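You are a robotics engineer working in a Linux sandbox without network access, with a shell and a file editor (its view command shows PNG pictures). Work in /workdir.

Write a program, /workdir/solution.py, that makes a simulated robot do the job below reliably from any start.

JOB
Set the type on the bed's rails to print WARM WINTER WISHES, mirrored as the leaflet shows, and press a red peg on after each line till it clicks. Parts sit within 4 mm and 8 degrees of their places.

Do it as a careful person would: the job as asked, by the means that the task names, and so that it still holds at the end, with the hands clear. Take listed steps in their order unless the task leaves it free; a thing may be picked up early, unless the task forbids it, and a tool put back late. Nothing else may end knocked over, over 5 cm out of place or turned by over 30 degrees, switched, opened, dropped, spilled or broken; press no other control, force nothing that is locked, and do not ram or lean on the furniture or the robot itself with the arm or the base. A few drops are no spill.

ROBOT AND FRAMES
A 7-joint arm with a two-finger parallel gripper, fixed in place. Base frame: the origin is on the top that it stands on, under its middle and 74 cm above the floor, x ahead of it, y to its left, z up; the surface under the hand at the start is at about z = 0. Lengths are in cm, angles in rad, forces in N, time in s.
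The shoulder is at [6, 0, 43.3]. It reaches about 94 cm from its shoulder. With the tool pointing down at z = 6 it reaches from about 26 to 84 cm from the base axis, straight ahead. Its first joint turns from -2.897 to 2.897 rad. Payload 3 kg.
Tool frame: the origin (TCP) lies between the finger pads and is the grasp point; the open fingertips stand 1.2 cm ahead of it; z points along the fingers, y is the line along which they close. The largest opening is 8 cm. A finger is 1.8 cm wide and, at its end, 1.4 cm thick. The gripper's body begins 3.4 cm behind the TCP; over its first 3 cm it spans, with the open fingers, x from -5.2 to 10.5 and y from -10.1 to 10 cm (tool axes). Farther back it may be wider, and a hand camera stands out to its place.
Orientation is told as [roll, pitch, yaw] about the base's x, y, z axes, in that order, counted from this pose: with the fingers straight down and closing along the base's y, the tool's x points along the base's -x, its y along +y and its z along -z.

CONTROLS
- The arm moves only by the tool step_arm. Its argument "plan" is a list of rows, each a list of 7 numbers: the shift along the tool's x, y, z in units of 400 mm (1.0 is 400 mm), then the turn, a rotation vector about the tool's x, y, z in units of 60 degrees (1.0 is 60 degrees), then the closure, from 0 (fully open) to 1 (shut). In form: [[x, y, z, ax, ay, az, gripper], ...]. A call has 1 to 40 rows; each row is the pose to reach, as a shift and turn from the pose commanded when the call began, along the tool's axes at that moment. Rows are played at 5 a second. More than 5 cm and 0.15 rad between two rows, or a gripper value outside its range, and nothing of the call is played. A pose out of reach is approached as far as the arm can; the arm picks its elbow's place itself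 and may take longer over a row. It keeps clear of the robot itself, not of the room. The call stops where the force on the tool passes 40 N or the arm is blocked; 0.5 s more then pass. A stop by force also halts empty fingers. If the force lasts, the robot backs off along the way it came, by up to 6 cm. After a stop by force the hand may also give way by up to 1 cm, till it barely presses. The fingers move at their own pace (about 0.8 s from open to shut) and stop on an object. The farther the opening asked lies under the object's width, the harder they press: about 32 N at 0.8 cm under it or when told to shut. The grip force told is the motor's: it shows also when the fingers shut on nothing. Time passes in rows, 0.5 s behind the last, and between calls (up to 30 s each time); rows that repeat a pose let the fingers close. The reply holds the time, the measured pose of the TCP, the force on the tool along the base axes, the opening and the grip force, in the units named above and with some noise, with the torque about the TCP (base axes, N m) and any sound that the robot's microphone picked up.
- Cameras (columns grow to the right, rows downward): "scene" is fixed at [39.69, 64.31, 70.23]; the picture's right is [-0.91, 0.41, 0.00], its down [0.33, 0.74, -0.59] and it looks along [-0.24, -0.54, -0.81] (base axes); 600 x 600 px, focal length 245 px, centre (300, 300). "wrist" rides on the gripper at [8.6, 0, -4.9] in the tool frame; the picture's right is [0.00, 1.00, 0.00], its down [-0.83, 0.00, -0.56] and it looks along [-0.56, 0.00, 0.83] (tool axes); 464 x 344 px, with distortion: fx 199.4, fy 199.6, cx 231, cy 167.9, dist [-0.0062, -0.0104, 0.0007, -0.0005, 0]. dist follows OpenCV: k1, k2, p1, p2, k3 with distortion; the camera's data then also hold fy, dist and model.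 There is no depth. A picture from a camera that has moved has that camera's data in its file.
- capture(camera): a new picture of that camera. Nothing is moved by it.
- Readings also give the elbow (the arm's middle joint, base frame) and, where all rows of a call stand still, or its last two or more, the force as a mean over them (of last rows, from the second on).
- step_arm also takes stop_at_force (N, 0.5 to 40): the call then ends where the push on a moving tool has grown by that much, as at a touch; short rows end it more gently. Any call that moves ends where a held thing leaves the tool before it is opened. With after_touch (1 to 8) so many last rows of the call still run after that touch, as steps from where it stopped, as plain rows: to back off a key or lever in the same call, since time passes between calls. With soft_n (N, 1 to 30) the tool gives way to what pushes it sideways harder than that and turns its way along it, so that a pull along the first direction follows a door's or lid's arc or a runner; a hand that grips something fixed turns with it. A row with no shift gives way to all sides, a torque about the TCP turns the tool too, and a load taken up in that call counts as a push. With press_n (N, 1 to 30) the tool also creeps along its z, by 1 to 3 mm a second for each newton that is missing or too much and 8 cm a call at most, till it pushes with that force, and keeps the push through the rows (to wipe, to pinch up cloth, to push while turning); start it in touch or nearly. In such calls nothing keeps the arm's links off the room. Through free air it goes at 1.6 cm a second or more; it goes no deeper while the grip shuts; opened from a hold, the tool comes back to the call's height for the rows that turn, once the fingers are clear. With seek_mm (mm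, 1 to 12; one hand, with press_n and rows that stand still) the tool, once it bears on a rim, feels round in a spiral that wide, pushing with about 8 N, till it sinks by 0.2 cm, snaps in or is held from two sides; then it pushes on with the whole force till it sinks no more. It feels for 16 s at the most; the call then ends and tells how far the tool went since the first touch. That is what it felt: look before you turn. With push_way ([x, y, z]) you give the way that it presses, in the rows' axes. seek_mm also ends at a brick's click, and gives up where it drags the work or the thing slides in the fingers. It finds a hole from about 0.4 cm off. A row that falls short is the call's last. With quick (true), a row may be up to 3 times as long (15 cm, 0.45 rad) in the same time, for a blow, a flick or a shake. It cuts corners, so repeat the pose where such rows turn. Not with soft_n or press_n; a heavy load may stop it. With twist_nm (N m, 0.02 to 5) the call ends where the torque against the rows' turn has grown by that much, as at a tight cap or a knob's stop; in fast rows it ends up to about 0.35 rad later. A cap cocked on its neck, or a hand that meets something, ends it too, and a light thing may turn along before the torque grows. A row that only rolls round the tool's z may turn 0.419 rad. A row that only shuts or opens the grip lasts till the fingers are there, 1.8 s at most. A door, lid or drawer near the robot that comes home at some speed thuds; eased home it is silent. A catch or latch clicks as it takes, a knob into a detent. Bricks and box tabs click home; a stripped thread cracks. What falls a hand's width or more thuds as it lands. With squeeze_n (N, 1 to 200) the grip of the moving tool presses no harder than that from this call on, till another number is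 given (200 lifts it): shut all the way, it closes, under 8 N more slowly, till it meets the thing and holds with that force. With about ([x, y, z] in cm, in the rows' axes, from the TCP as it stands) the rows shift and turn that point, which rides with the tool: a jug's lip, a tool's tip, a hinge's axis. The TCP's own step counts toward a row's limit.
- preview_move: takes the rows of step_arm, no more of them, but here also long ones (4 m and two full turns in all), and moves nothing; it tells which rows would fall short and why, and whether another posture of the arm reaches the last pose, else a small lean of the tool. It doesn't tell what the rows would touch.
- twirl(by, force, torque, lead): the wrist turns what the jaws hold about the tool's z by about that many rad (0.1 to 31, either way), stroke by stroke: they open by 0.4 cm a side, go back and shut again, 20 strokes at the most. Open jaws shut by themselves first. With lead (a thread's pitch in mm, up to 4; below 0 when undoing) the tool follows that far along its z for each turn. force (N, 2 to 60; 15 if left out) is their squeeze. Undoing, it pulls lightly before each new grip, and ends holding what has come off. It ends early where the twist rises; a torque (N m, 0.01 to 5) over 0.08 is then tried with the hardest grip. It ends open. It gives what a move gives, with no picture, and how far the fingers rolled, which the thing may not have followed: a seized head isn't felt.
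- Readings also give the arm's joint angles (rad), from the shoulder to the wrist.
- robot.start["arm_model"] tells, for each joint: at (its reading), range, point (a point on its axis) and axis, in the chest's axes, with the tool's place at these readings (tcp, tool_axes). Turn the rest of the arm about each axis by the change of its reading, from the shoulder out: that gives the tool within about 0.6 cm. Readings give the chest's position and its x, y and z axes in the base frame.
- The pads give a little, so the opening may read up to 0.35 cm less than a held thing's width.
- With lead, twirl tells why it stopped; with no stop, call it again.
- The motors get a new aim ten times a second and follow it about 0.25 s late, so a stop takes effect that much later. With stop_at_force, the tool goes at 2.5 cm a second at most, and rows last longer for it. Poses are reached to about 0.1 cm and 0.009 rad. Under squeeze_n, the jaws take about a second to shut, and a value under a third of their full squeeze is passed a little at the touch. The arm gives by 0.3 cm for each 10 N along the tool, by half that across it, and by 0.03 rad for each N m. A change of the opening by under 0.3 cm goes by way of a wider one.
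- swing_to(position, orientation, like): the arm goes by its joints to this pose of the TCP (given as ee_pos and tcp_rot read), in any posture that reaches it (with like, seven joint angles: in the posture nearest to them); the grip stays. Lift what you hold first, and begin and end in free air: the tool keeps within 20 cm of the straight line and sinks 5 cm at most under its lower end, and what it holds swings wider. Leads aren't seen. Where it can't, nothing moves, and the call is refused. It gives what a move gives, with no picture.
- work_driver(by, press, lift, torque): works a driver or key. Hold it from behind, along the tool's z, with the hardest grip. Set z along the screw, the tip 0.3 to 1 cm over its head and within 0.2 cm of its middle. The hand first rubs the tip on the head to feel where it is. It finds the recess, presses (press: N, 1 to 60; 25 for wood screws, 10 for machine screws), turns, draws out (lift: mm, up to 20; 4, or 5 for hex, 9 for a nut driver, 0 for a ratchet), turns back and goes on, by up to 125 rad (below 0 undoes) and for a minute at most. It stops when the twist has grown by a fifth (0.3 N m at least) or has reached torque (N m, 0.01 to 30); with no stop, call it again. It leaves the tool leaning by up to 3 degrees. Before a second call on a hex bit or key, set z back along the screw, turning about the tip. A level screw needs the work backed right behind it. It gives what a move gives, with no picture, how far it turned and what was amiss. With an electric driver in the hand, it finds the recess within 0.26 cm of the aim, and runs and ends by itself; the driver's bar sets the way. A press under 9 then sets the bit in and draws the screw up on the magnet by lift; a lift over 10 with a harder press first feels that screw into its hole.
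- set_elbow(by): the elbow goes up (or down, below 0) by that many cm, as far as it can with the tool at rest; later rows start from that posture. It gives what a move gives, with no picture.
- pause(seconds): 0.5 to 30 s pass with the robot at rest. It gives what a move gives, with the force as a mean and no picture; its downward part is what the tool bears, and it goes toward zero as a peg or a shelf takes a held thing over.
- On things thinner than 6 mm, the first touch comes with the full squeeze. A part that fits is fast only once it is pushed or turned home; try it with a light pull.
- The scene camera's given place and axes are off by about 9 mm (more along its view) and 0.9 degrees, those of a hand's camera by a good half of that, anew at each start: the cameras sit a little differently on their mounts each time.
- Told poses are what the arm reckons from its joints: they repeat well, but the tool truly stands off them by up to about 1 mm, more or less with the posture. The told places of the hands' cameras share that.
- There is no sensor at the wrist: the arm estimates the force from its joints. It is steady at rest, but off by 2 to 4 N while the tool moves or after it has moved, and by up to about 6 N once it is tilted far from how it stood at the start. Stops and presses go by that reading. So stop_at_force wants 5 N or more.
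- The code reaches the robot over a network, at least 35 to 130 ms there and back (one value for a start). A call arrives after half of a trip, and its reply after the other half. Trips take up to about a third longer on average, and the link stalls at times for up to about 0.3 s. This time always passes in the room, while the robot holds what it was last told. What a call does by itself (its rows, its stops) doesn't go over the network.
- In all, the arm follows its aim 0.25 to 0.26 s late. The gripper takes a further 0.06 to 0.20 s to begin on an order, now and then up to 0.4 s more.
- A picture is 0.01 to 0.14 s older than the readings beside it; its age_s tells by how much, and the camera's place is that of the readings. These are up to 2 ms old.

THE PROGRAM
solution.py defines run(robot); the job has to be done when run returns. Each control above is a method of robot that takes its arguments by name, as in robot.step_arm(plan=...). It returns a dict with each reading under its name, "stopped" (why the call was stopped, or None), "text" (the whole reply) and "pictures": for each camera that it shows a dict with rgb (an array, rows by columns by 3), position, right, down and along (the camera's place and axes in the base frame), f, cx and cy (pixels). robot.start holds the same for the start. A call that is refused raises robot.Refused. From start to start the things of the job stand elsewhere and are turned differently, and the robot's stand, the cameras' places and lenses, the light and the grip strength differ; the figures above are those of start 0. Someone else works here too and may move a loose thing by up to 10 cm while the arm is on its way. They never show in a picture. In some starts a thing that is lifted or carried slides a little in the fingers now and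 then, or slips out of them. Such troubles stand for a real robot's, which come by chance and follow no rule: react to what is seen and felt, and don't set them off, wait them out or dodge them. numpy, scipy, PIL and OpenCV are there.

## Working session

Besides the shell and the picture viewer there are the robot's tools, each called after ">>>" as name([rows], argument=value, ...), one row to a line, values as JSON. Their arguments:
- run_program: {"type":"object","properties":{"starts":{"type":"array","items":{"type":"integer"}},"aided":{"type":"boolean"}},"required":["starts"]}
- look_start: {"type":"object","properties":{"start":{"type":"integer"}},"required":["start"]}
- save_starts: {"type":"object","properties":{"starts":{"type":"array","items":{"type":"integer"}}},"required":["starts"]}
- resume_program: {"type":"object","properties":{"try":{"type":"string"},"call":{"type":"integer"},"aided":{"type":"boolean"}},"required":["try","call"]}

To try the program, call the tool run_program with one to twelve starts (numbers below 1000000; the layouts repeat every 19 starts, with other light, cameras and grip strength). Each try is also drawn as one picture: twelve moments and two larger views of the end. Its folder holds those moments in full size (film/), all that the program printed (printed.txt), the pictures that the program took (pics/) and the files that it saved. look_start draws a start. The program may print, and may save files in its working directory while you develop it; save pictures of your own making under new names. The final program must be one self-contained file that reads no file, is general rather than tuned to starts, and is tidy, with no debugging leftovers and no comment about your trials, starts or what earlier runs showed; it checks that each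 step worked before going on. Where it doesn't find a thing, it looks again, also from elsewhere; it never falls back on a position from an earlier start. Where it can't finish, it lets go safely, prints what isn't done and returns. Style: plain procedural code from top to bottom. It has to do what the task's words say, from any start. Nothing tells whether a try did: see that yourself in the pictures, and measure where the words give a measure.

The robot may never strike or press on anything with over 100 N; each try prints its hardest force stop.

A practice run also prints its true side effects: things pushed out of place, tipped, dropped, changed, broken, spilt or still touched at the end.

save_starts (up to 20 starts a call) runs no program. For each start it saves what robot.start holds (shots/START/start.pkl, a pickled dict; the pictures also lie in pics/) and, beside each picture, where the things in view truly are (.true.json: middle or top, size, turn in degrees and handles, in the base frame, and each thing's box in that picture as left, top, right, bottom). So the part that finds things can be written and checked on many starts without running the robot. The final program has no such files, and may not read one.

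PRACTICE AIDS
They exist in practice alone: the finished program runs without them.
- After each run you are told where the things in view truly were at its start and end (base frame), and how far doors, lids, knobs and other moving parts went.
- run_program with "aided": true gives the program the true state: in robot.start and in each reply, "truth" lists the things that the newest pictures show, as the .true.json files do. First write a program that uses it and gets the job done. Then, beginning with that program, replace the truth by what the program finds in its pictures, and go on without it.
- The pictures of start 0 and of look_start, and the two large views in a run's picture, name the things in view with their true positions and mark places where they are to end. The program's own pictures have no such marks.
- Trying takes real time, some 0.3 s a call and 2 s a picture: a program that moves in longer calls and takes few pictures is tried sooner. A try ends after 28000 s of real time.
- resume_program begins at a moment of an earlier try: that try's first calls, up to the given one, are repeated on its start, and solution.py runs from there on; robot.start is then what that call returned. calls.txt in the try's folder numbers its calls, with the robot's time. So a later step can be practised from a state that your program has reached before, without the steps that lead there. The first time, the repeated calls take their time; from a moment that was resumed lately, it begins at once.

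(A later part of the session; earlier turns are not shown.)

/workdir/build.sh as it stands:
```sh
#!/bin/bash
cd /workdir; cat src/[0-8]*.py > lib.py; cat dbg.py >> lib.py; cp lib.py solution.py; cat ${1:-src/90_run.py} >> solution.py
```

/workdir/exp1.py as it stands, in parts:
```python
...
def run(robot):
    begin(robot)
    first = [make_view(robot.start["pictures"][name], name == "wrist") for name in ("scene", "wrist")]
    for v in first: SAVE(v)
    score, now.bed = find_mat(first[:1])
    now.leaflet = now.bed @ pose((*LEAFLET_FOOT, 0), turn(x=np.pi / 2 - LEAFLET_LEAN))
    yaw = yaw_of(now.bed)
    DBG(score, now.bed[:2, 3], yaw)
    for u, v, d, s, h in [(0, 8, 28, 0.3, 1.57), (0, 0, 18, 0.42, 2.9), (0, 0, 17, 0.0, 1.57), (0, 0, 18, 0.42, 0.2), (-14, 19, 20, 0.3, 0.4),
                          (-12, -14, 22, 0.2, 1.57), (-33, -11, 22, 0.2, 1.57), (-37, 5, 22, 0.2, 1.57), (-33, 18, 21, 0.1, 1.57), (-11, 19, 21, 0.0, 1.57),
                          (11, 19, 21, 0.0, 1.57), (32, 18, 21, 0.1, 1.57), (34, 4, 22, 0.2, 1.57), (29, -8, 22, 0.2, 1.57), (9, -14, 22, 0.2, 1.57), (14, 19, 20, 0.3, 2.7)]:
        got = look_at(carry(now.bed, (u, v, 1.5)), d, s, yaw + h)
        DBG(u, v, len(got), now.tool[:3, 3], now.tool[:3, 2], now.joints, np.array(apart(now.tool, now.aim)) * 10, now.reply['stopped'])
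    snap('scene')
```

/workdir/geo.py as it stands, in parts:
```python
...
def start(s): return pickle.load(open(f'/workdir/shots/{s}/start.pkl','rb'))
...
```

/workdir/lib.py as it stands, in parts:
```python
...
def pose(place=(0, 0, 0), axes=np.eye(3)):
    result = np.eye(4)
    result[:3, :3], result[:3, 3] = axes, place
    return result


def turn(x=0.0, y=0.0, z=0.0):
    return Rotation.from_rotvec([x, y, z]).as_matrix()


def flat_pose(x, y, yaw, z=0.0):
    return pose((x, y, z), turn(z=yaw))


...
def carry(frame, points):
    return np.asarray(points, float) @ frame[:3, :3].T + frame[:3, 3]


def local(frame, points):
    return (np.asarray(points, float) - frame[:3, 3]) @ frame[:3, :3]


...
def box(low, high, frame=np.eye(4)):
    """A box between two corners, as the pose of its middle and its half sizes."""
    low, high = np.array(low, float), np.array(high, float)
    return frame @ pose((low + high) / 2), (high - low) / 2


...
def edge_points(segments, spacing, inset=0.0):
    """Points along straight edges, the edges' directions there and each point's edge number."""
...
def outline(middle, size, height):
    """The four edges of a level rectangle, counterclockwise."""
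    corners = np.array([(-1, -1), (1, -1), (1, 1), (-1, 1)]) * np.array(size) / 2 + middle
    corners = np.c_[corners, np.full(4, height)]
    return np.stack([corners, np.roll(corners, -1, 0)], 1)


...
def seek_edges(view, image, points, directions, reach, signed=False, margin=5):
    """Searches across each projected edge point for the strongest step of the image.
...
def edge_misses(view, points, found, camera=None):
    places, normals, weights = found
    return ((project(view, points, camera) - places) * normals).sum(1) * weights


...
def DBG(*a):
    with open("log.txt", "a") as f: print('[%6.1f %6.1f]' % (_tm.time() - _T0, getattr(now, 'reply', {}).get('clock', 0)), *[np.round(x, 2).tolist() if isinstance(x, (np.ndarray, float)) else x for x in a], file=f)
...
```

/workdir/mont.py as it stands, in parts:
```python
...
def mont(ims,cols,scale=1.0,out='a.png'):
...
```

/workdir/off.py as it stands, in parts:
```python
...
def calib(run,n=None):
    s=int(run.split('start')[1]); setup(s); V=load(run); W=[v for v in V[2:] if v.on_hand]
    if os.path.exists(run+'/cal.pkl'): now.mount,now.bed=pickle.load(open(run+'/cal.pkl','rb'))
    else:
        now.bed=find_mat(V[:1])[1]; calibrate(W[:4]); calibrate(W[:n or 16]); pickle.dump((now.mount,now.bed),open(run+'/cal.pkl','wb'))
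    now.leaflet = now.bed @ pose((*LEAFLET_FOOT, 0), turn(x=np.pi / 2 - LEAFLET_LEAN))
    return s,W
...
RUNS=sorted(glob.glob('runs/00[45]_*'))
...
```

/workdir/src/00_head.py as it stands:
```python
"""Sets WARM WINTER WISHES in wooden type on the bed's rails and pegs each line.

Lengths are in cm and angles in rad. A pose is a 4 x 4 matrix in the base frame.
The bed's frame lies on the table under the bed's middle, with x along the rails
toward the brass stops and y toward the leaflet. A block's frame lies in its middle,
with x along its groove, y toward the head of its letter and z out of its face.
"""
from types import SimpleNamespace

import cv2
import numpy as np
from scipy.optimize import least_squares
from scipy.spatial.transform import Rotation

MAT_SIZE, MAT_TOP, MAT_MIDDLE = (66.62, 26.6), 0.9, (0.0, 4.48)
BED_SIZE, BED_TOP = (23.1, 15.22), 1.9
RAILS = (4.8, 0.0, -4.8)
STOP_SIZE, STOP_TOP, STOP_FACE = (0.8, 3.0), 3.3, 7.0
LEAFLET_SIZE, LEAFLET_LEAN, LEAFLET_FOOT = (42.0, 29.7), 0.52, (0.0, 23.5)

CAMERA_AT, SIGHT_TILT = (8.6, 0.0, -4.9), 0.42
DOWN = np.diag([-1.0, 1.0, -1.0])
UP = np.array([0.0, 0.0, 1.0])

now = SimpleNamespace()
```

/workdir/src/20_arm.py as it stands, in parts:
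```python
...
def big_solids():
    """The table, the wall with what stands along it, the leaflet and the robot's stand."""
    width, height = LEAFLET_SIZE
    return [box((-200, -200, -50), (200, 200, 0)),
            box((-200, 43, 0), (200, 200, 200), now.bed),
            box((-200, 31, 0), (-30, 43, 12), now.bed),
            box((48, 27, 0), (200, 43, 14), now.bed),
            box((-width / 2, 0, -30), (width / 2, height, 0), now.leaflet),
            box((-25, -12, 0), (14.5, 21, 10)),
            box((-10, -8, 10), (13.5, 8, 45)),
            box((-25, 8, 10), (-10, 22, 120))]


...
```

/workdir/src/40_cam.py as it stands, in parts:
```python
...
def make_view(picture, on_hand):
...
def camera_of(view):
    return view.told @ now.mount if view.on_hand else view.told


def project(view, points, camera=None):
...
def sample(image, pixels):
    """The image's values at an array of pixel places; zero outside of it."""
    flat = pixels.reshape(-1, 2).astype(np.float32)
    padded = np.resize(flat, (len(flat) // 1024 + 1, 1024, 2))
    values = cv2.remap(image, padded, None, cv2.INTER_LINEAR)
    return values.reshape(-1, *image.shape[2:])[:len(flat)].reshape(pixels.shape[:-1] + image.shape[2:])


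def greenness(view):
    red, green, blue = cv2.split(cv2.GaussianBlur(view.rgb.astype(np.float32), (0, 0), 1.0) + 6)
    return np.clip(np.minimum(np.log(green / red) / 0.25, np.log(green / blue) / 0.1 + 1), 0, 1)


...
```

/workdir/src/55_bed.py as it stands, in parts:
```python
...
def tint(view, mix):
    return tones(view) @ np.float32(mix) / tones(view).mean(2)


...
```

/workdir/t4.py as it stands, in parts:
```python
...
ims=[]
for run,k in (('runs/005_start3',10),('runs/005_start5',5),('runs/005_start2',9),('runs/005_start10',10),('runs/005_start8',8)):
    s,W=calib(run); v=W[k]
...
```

View /workdir/a.png

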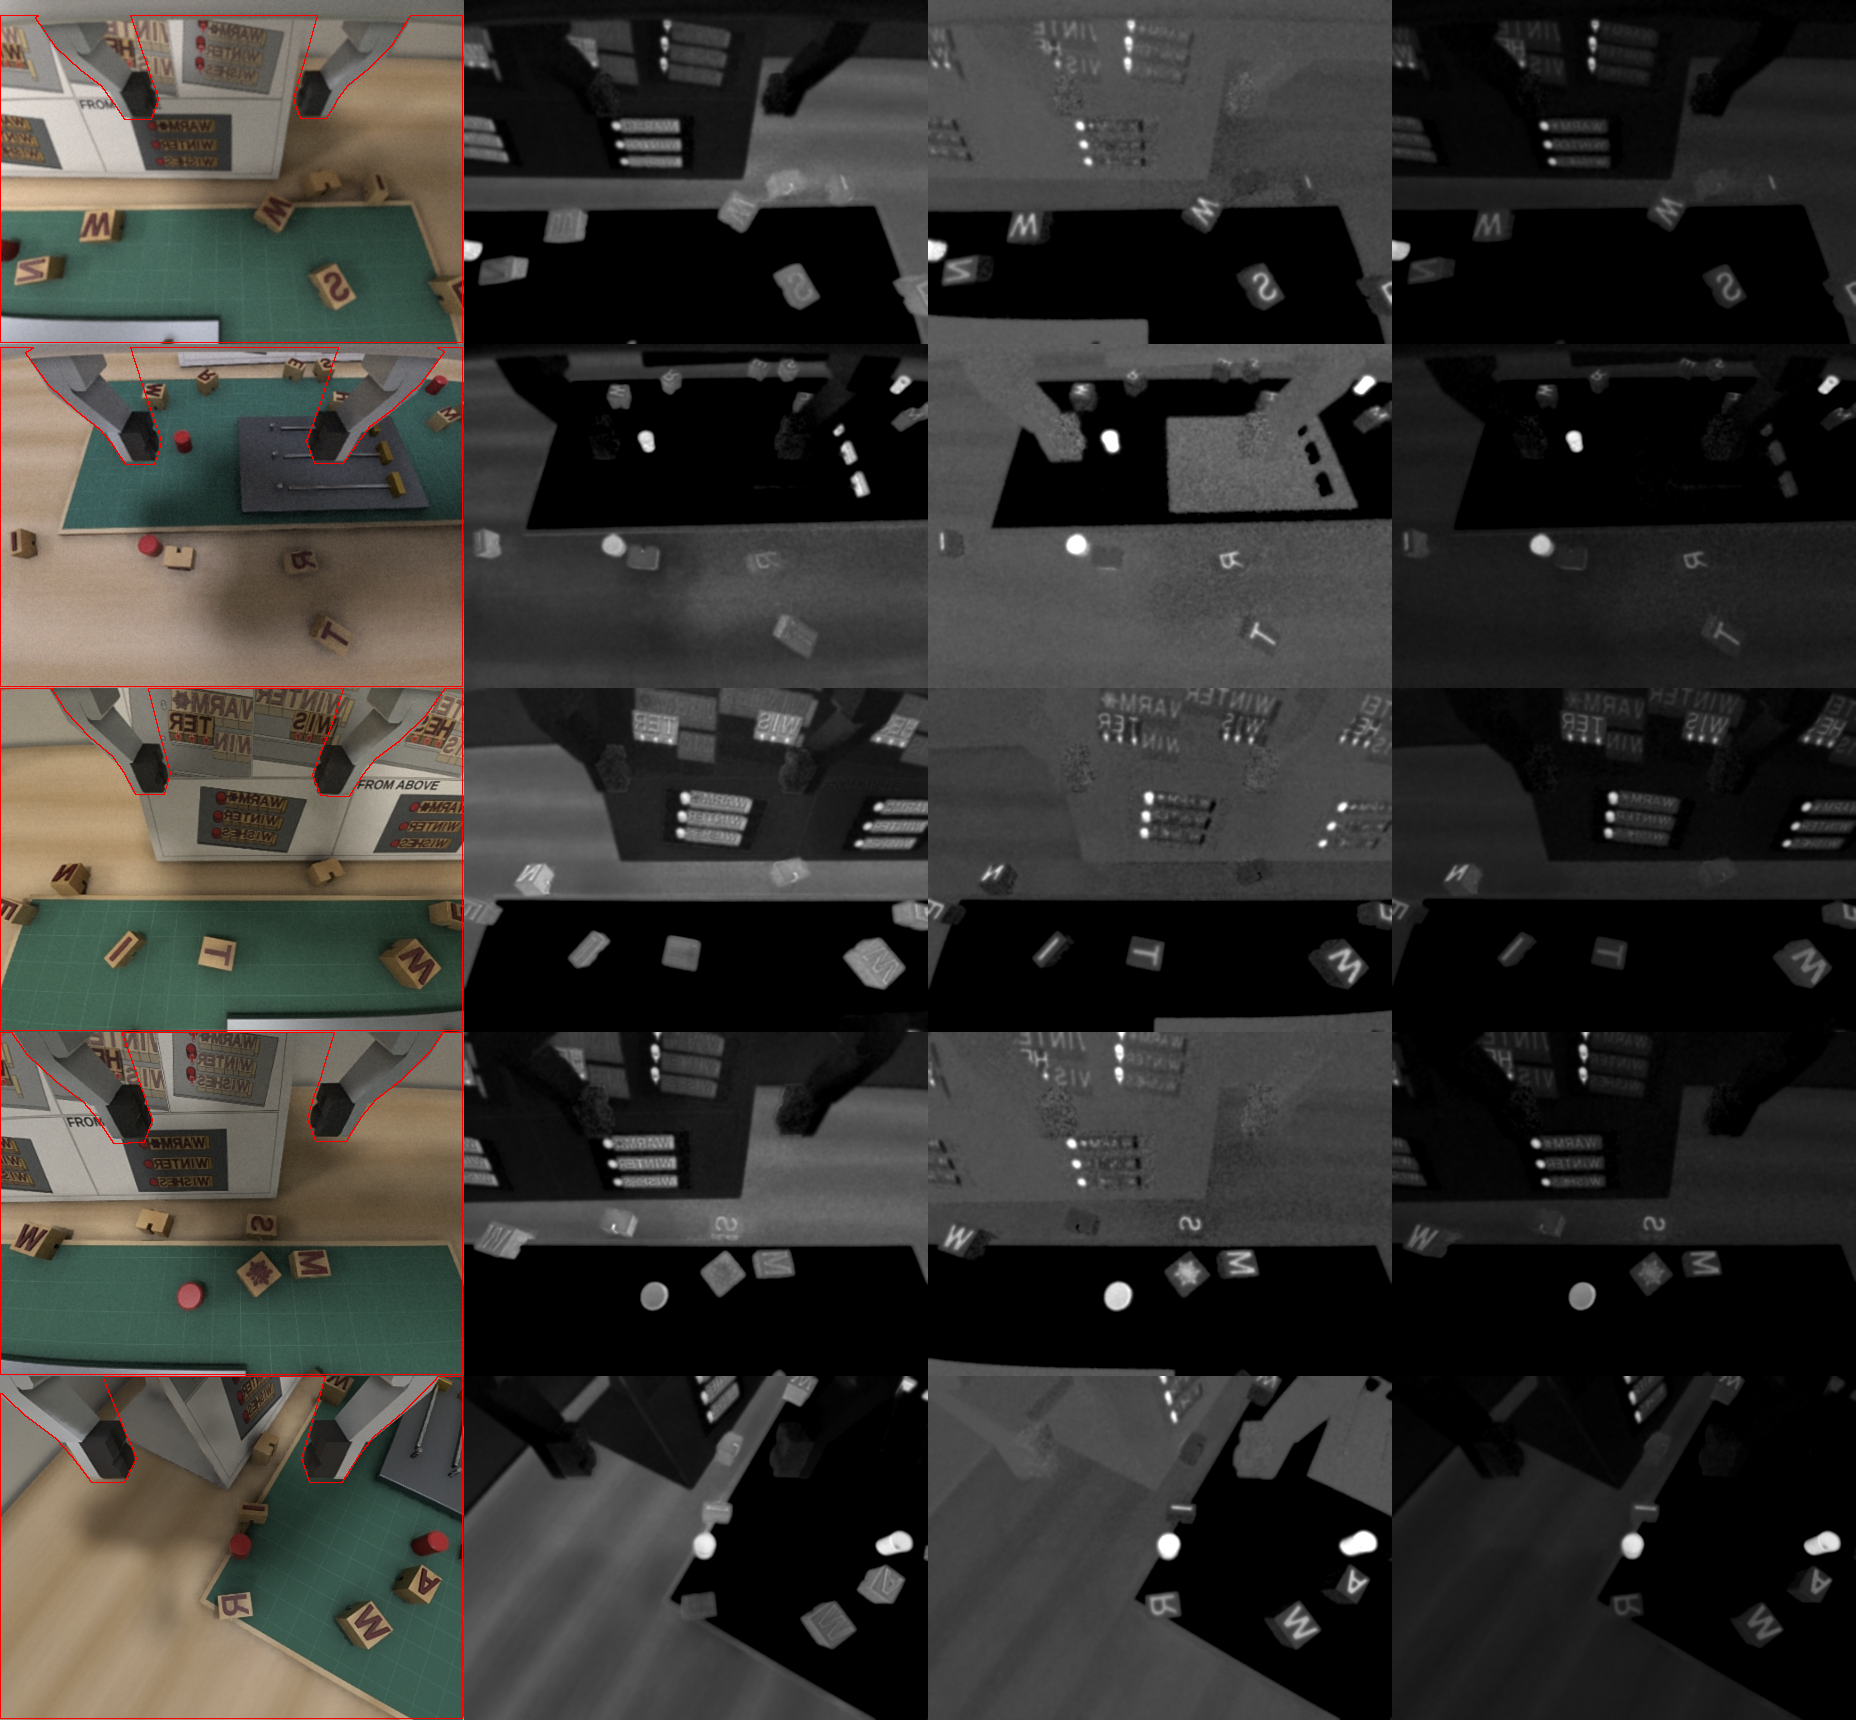

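```bash
cd /workdir; python3 - <<'EOF'
s=open('src/00_head.py').read()
s=s.replace('''
CAMERA_AT''','''PLATE = ((-25.0, -12.0, 0.0), (14.5, 21.0, 10.0))

LINES = ("WARM*", "WINTER", "WISHES")
WIDTHS = {"W": 3.0, "A": 2.2, "R": 2.1, "M": 2.3, "*": 2.7, "I": 1.3, "N": 2.0, "T": 2.4, "E": 1.9, "S": 2.2, "H": 2.0}
BLOCK_LENGTH, BLOCK_HEIGHT, RELIEF = 3.0, 2.32, 0.14
GROOVE_WIDTH, GROOVE_DEPTH = 0.5, 0.6
PEG, PEG_RADIUS, PEG_HEIGHT = "o", 1.0, 2.2

# Outlines of the mirrored letters in mm, clockwise, with their holes counterclockwise.
GLYPHS = {
    "W": [[(-13.5, 11.5), (-9.2, 11.5), (-5.8, -4.5), (-2.3, 11.5), (2.3, 11.5), (5.8, -4.5), (9.2, 11.5),
           (13.5, 11.5), (8.4, -11.5), (3.5, -11.5), (0, 4.5), (-3.5, -11.5), (-8.4, -11.5)]],
    "A": [[(-9.6, -11.5), (-2.3, 11.5), (2.3, 11.5), (9.6, -11.5), (5.3, -11.5), (3.6, -6), (-3.6, -6), (-5.3, -11.5)],
          [(-2.4, -2), (2.4, -2), (0, 5.8)]],
    "R": [[(9, 11.5), (9, -11.5), (4.8, -11.5), (4.8, -2.8), (0.2, -2.8), (-4.5, -11.5), (-9, -11.5), (-4, -2),
           (-7.2, 0.5), (-8.2, 4.5), (-7, 9), (-2.5, 11.5)],
          [(4.8, 7.6), (-2, 7.6), (-4, 4.4), (-2, 1.2), (4.8, 1.2)]],
    "M": [[(-10.1, 11.5), (-4.5, 11.5), (0, -3.5), (4.5, 11.5), (10.1, 11.5), (10.1, -11.5), (6.2, -11.5), (6.2, 4),
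           (1.4, -11.5), (-1.4, -11.5), (-6.2, 4), (-6.2, -11.5), (-10.1, -11.5)]],
    "*": [[(radius * np.cos(np.radians(arm + by)), -radius * np.sin(np.radians(arm + by))) for arm in range(0, 360, 60)
           for by, radius in ((0, 12.3), (7, 11.3), (18, 8.4), (30, 9.4), (42, 8.4), (53, 11.3))]],
    "I": [[(-2.1, 11.5), (2.1, 11.5), (2.1, -11.5), (-2.1, -11.5)]],
    "N": [[(-8.6, 11.5), (-4.5, 11.5), (-4.5, -5), (3.7, 11.5), (8.6, 11.5), (8.6, -11.5), (4.5, -11.5), (4.5, 5),
           (-3.7, -11.5), (-8.6, -11.5)]],
    "T": [[(-8.4, 11.5), (8.4, 11.5), (8.4, 7.6), (2.1, 7.6), (2.1, -11.5), (-2.1, -11.5), (-2.1, 7.6), (-8.4, 7.6)]],
    "E": [[(-7.5, 11.5), (8, 11.5), (8, -11.5), (-8, -11.5), (-8, -7.7), (3.8, -7.7), (3.8, -2), (-6.5, -2),
           (-6.5, 2), (3.8, 2), (3.8, 7.6), (-7.5, 7.6)]],
    "S": [[(-7.8, 5.6), (-6, 9.6), (-2, 11.7), (2, 11.7), (6, 9.6), (7.7, 5), (6, 0.7), (2, -1.5), (-2.5, -2.8),
           (-4.2, -5), (-2.5, -7.5), (0.5, -8), (3.5, -7), (4.8, -4.6), (8.6, -5.4), (6.5, -9.7), (2, -11.9),
           (-2, -11.9), (-6.5, -9.7), (-8.5, -5), (-6.5, -0.5), (-2, 1.7), (2, 2.9), (3.3, 5), (2, 7.2), (0, 7.8),
           (-2.7, 7), (-3.8, 4.9)]],
    "H": [[(-8.6, 11.5), (-4.3, 11.5), (-4.3, 2.5), (4.3, 2.5), (4.3, 11.5), (8.6, 11.5), (8.6, -11.5), (4.3, -11.5),
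           (4.3, -1.6), (-4.3, -1.6), (-4.3, -11.5), (-8.6, -11.5)]],
}

CAMERA_AT''')
s=s.replace("from types import","from functools import lru_cache\nfrom types import")
open('src/00_head.py','w').write(s)
s=open('src/20_arm.py').read()
s=s.replace("box((-25, -12, 0), (14.5, 21, 10)),","box(*PLATE),")
open('src/20_arm.py','w').write(s)
EOF
cat >> src/55_bed.py <<'EOF'


def find_leaflet(views):
    """Fits the leaflet's pose to its foot and lower sides, where its paper meets the table's wood."""
    half = LEAFLET_SIZE[0] / 2
    corners = np.array([(half, 5, 0), (half, 0, 0), (-half, 0, 0), (-half, 5, 0)])
    points, directions, _ = edge_points(np.stack([corners[:-1], corners[1:]], 1), 0.6, 0.4)

    def leaflet(values):
        return now.bed @ flat_pose(*values) @ pose(axes=turn(x=np.pi / 2 - LEAFLET_LEAN))

    prior = values = np.array([*LEAFLET_FOOT, 0.0])
    for reach in (30, 15, 6, 3):
        seen = []
        for view in views:
            spots = carry(leaflet(values), points)
            places, normals, strength = seek_edges(view, tint(view, (1, 0, -1)), spots,
                                                   directions @ leaflet(values)[:3, :3].T, reach, signed=True)
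            good = (strength > 0.02) & (np.linalg.norm(spots - camera_of(view)[:3, 3], axis=1) < 45)
            paper = sample(greenness(view), places + 3 * normals) < 0.3
            seen.append((view, points[good & paper], (places[good & paper], normals[good & paper], 1.0)))
        values = least_squares(lambda values: np.concatenate(
            [edge_misses(view, carry(leaflet(values), kept), found) for view, kept, found in seen]
            + [(values - prior) / (3, 3, 0.1)]), values, loss="cauchy", f_scale=reach / 4).x
    DBG('leaflet', values[:2], np.degrees(values[2]), sum(len(s[1]) for s in seen))
    now.leaflet = leaflet(values)
EOF
./build.sh exp1.py; cat > t5.py <<'EOF'
from off import *
ims=[]
for run in RUNS:
    s,W=calib(run); find_leaflet(W)
    v=W[0]; im=v.rgb[:,:,::-1].copy()
    if len(ims)<4:
      v=make_view(start(s)['pictures']['wrist'],True) if s in (6,1) else v; im=v.rgb[:,:,::-1].copy()
      p=project(v,carry(now.leaflet,edge_points(outline((0,14.85),(42,29.7),0),1)[0]))
      for q in p: cv2.circle(im,tuple(int(a) for a in q.clip(-999,999)),1,(0,0,255),-1)
      ims.append(im)
# plate
for run,k in (('runs/004_start15',10),('runs/004_start6',11),('runs/005_start1',13),('runs/005_start11',13)):
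    s,W=calib(run); v=W[k]; im=v.rgb[:,:,::-1].copy()
    for z,c in ((10,(0,0,255)),(7,(0,255,0))):
      P=edge_points(outline((-5.25,4.5),(39.5,33),z),1)[0]; P=P[local(camera_of(v),P)[:,2]>2]
      for q in project(v,P): cv2.circle(im,tuple(int(a) for a in q.clip(-999,999)),1,c,-1)
    ims.append(im)
mont([i[::-1,::-1] for i in ims],4,1,'a.png')
EOF
python3 t5.py
```

```text
leaflet [-1.34, 22.89] -3.81 263
leaflet [0.98, 23.62] 1.58 232
leaflet [0.63, 23.37] -2.15 289
leaflet [-1.94, 21.15] 0.87 439
leaflet [2.36, 23.73] 1.0 385
leaflet [-1.41, 21.93] 1.03 512
leaflet [0.83, 23.06] 0.21 538
leaflet [-2.75, 22.3] -1.57 519
leaflet [0.52, 22.8] -1.56 537
leaflet [-0.64, 23.04] 2.32 565
leaflet [-0.16, 22.42] -0.03 550
leaflet [-0.11, 22.5] -0.01 525
leaflet [1.43, 23.91] -0.56 417
```

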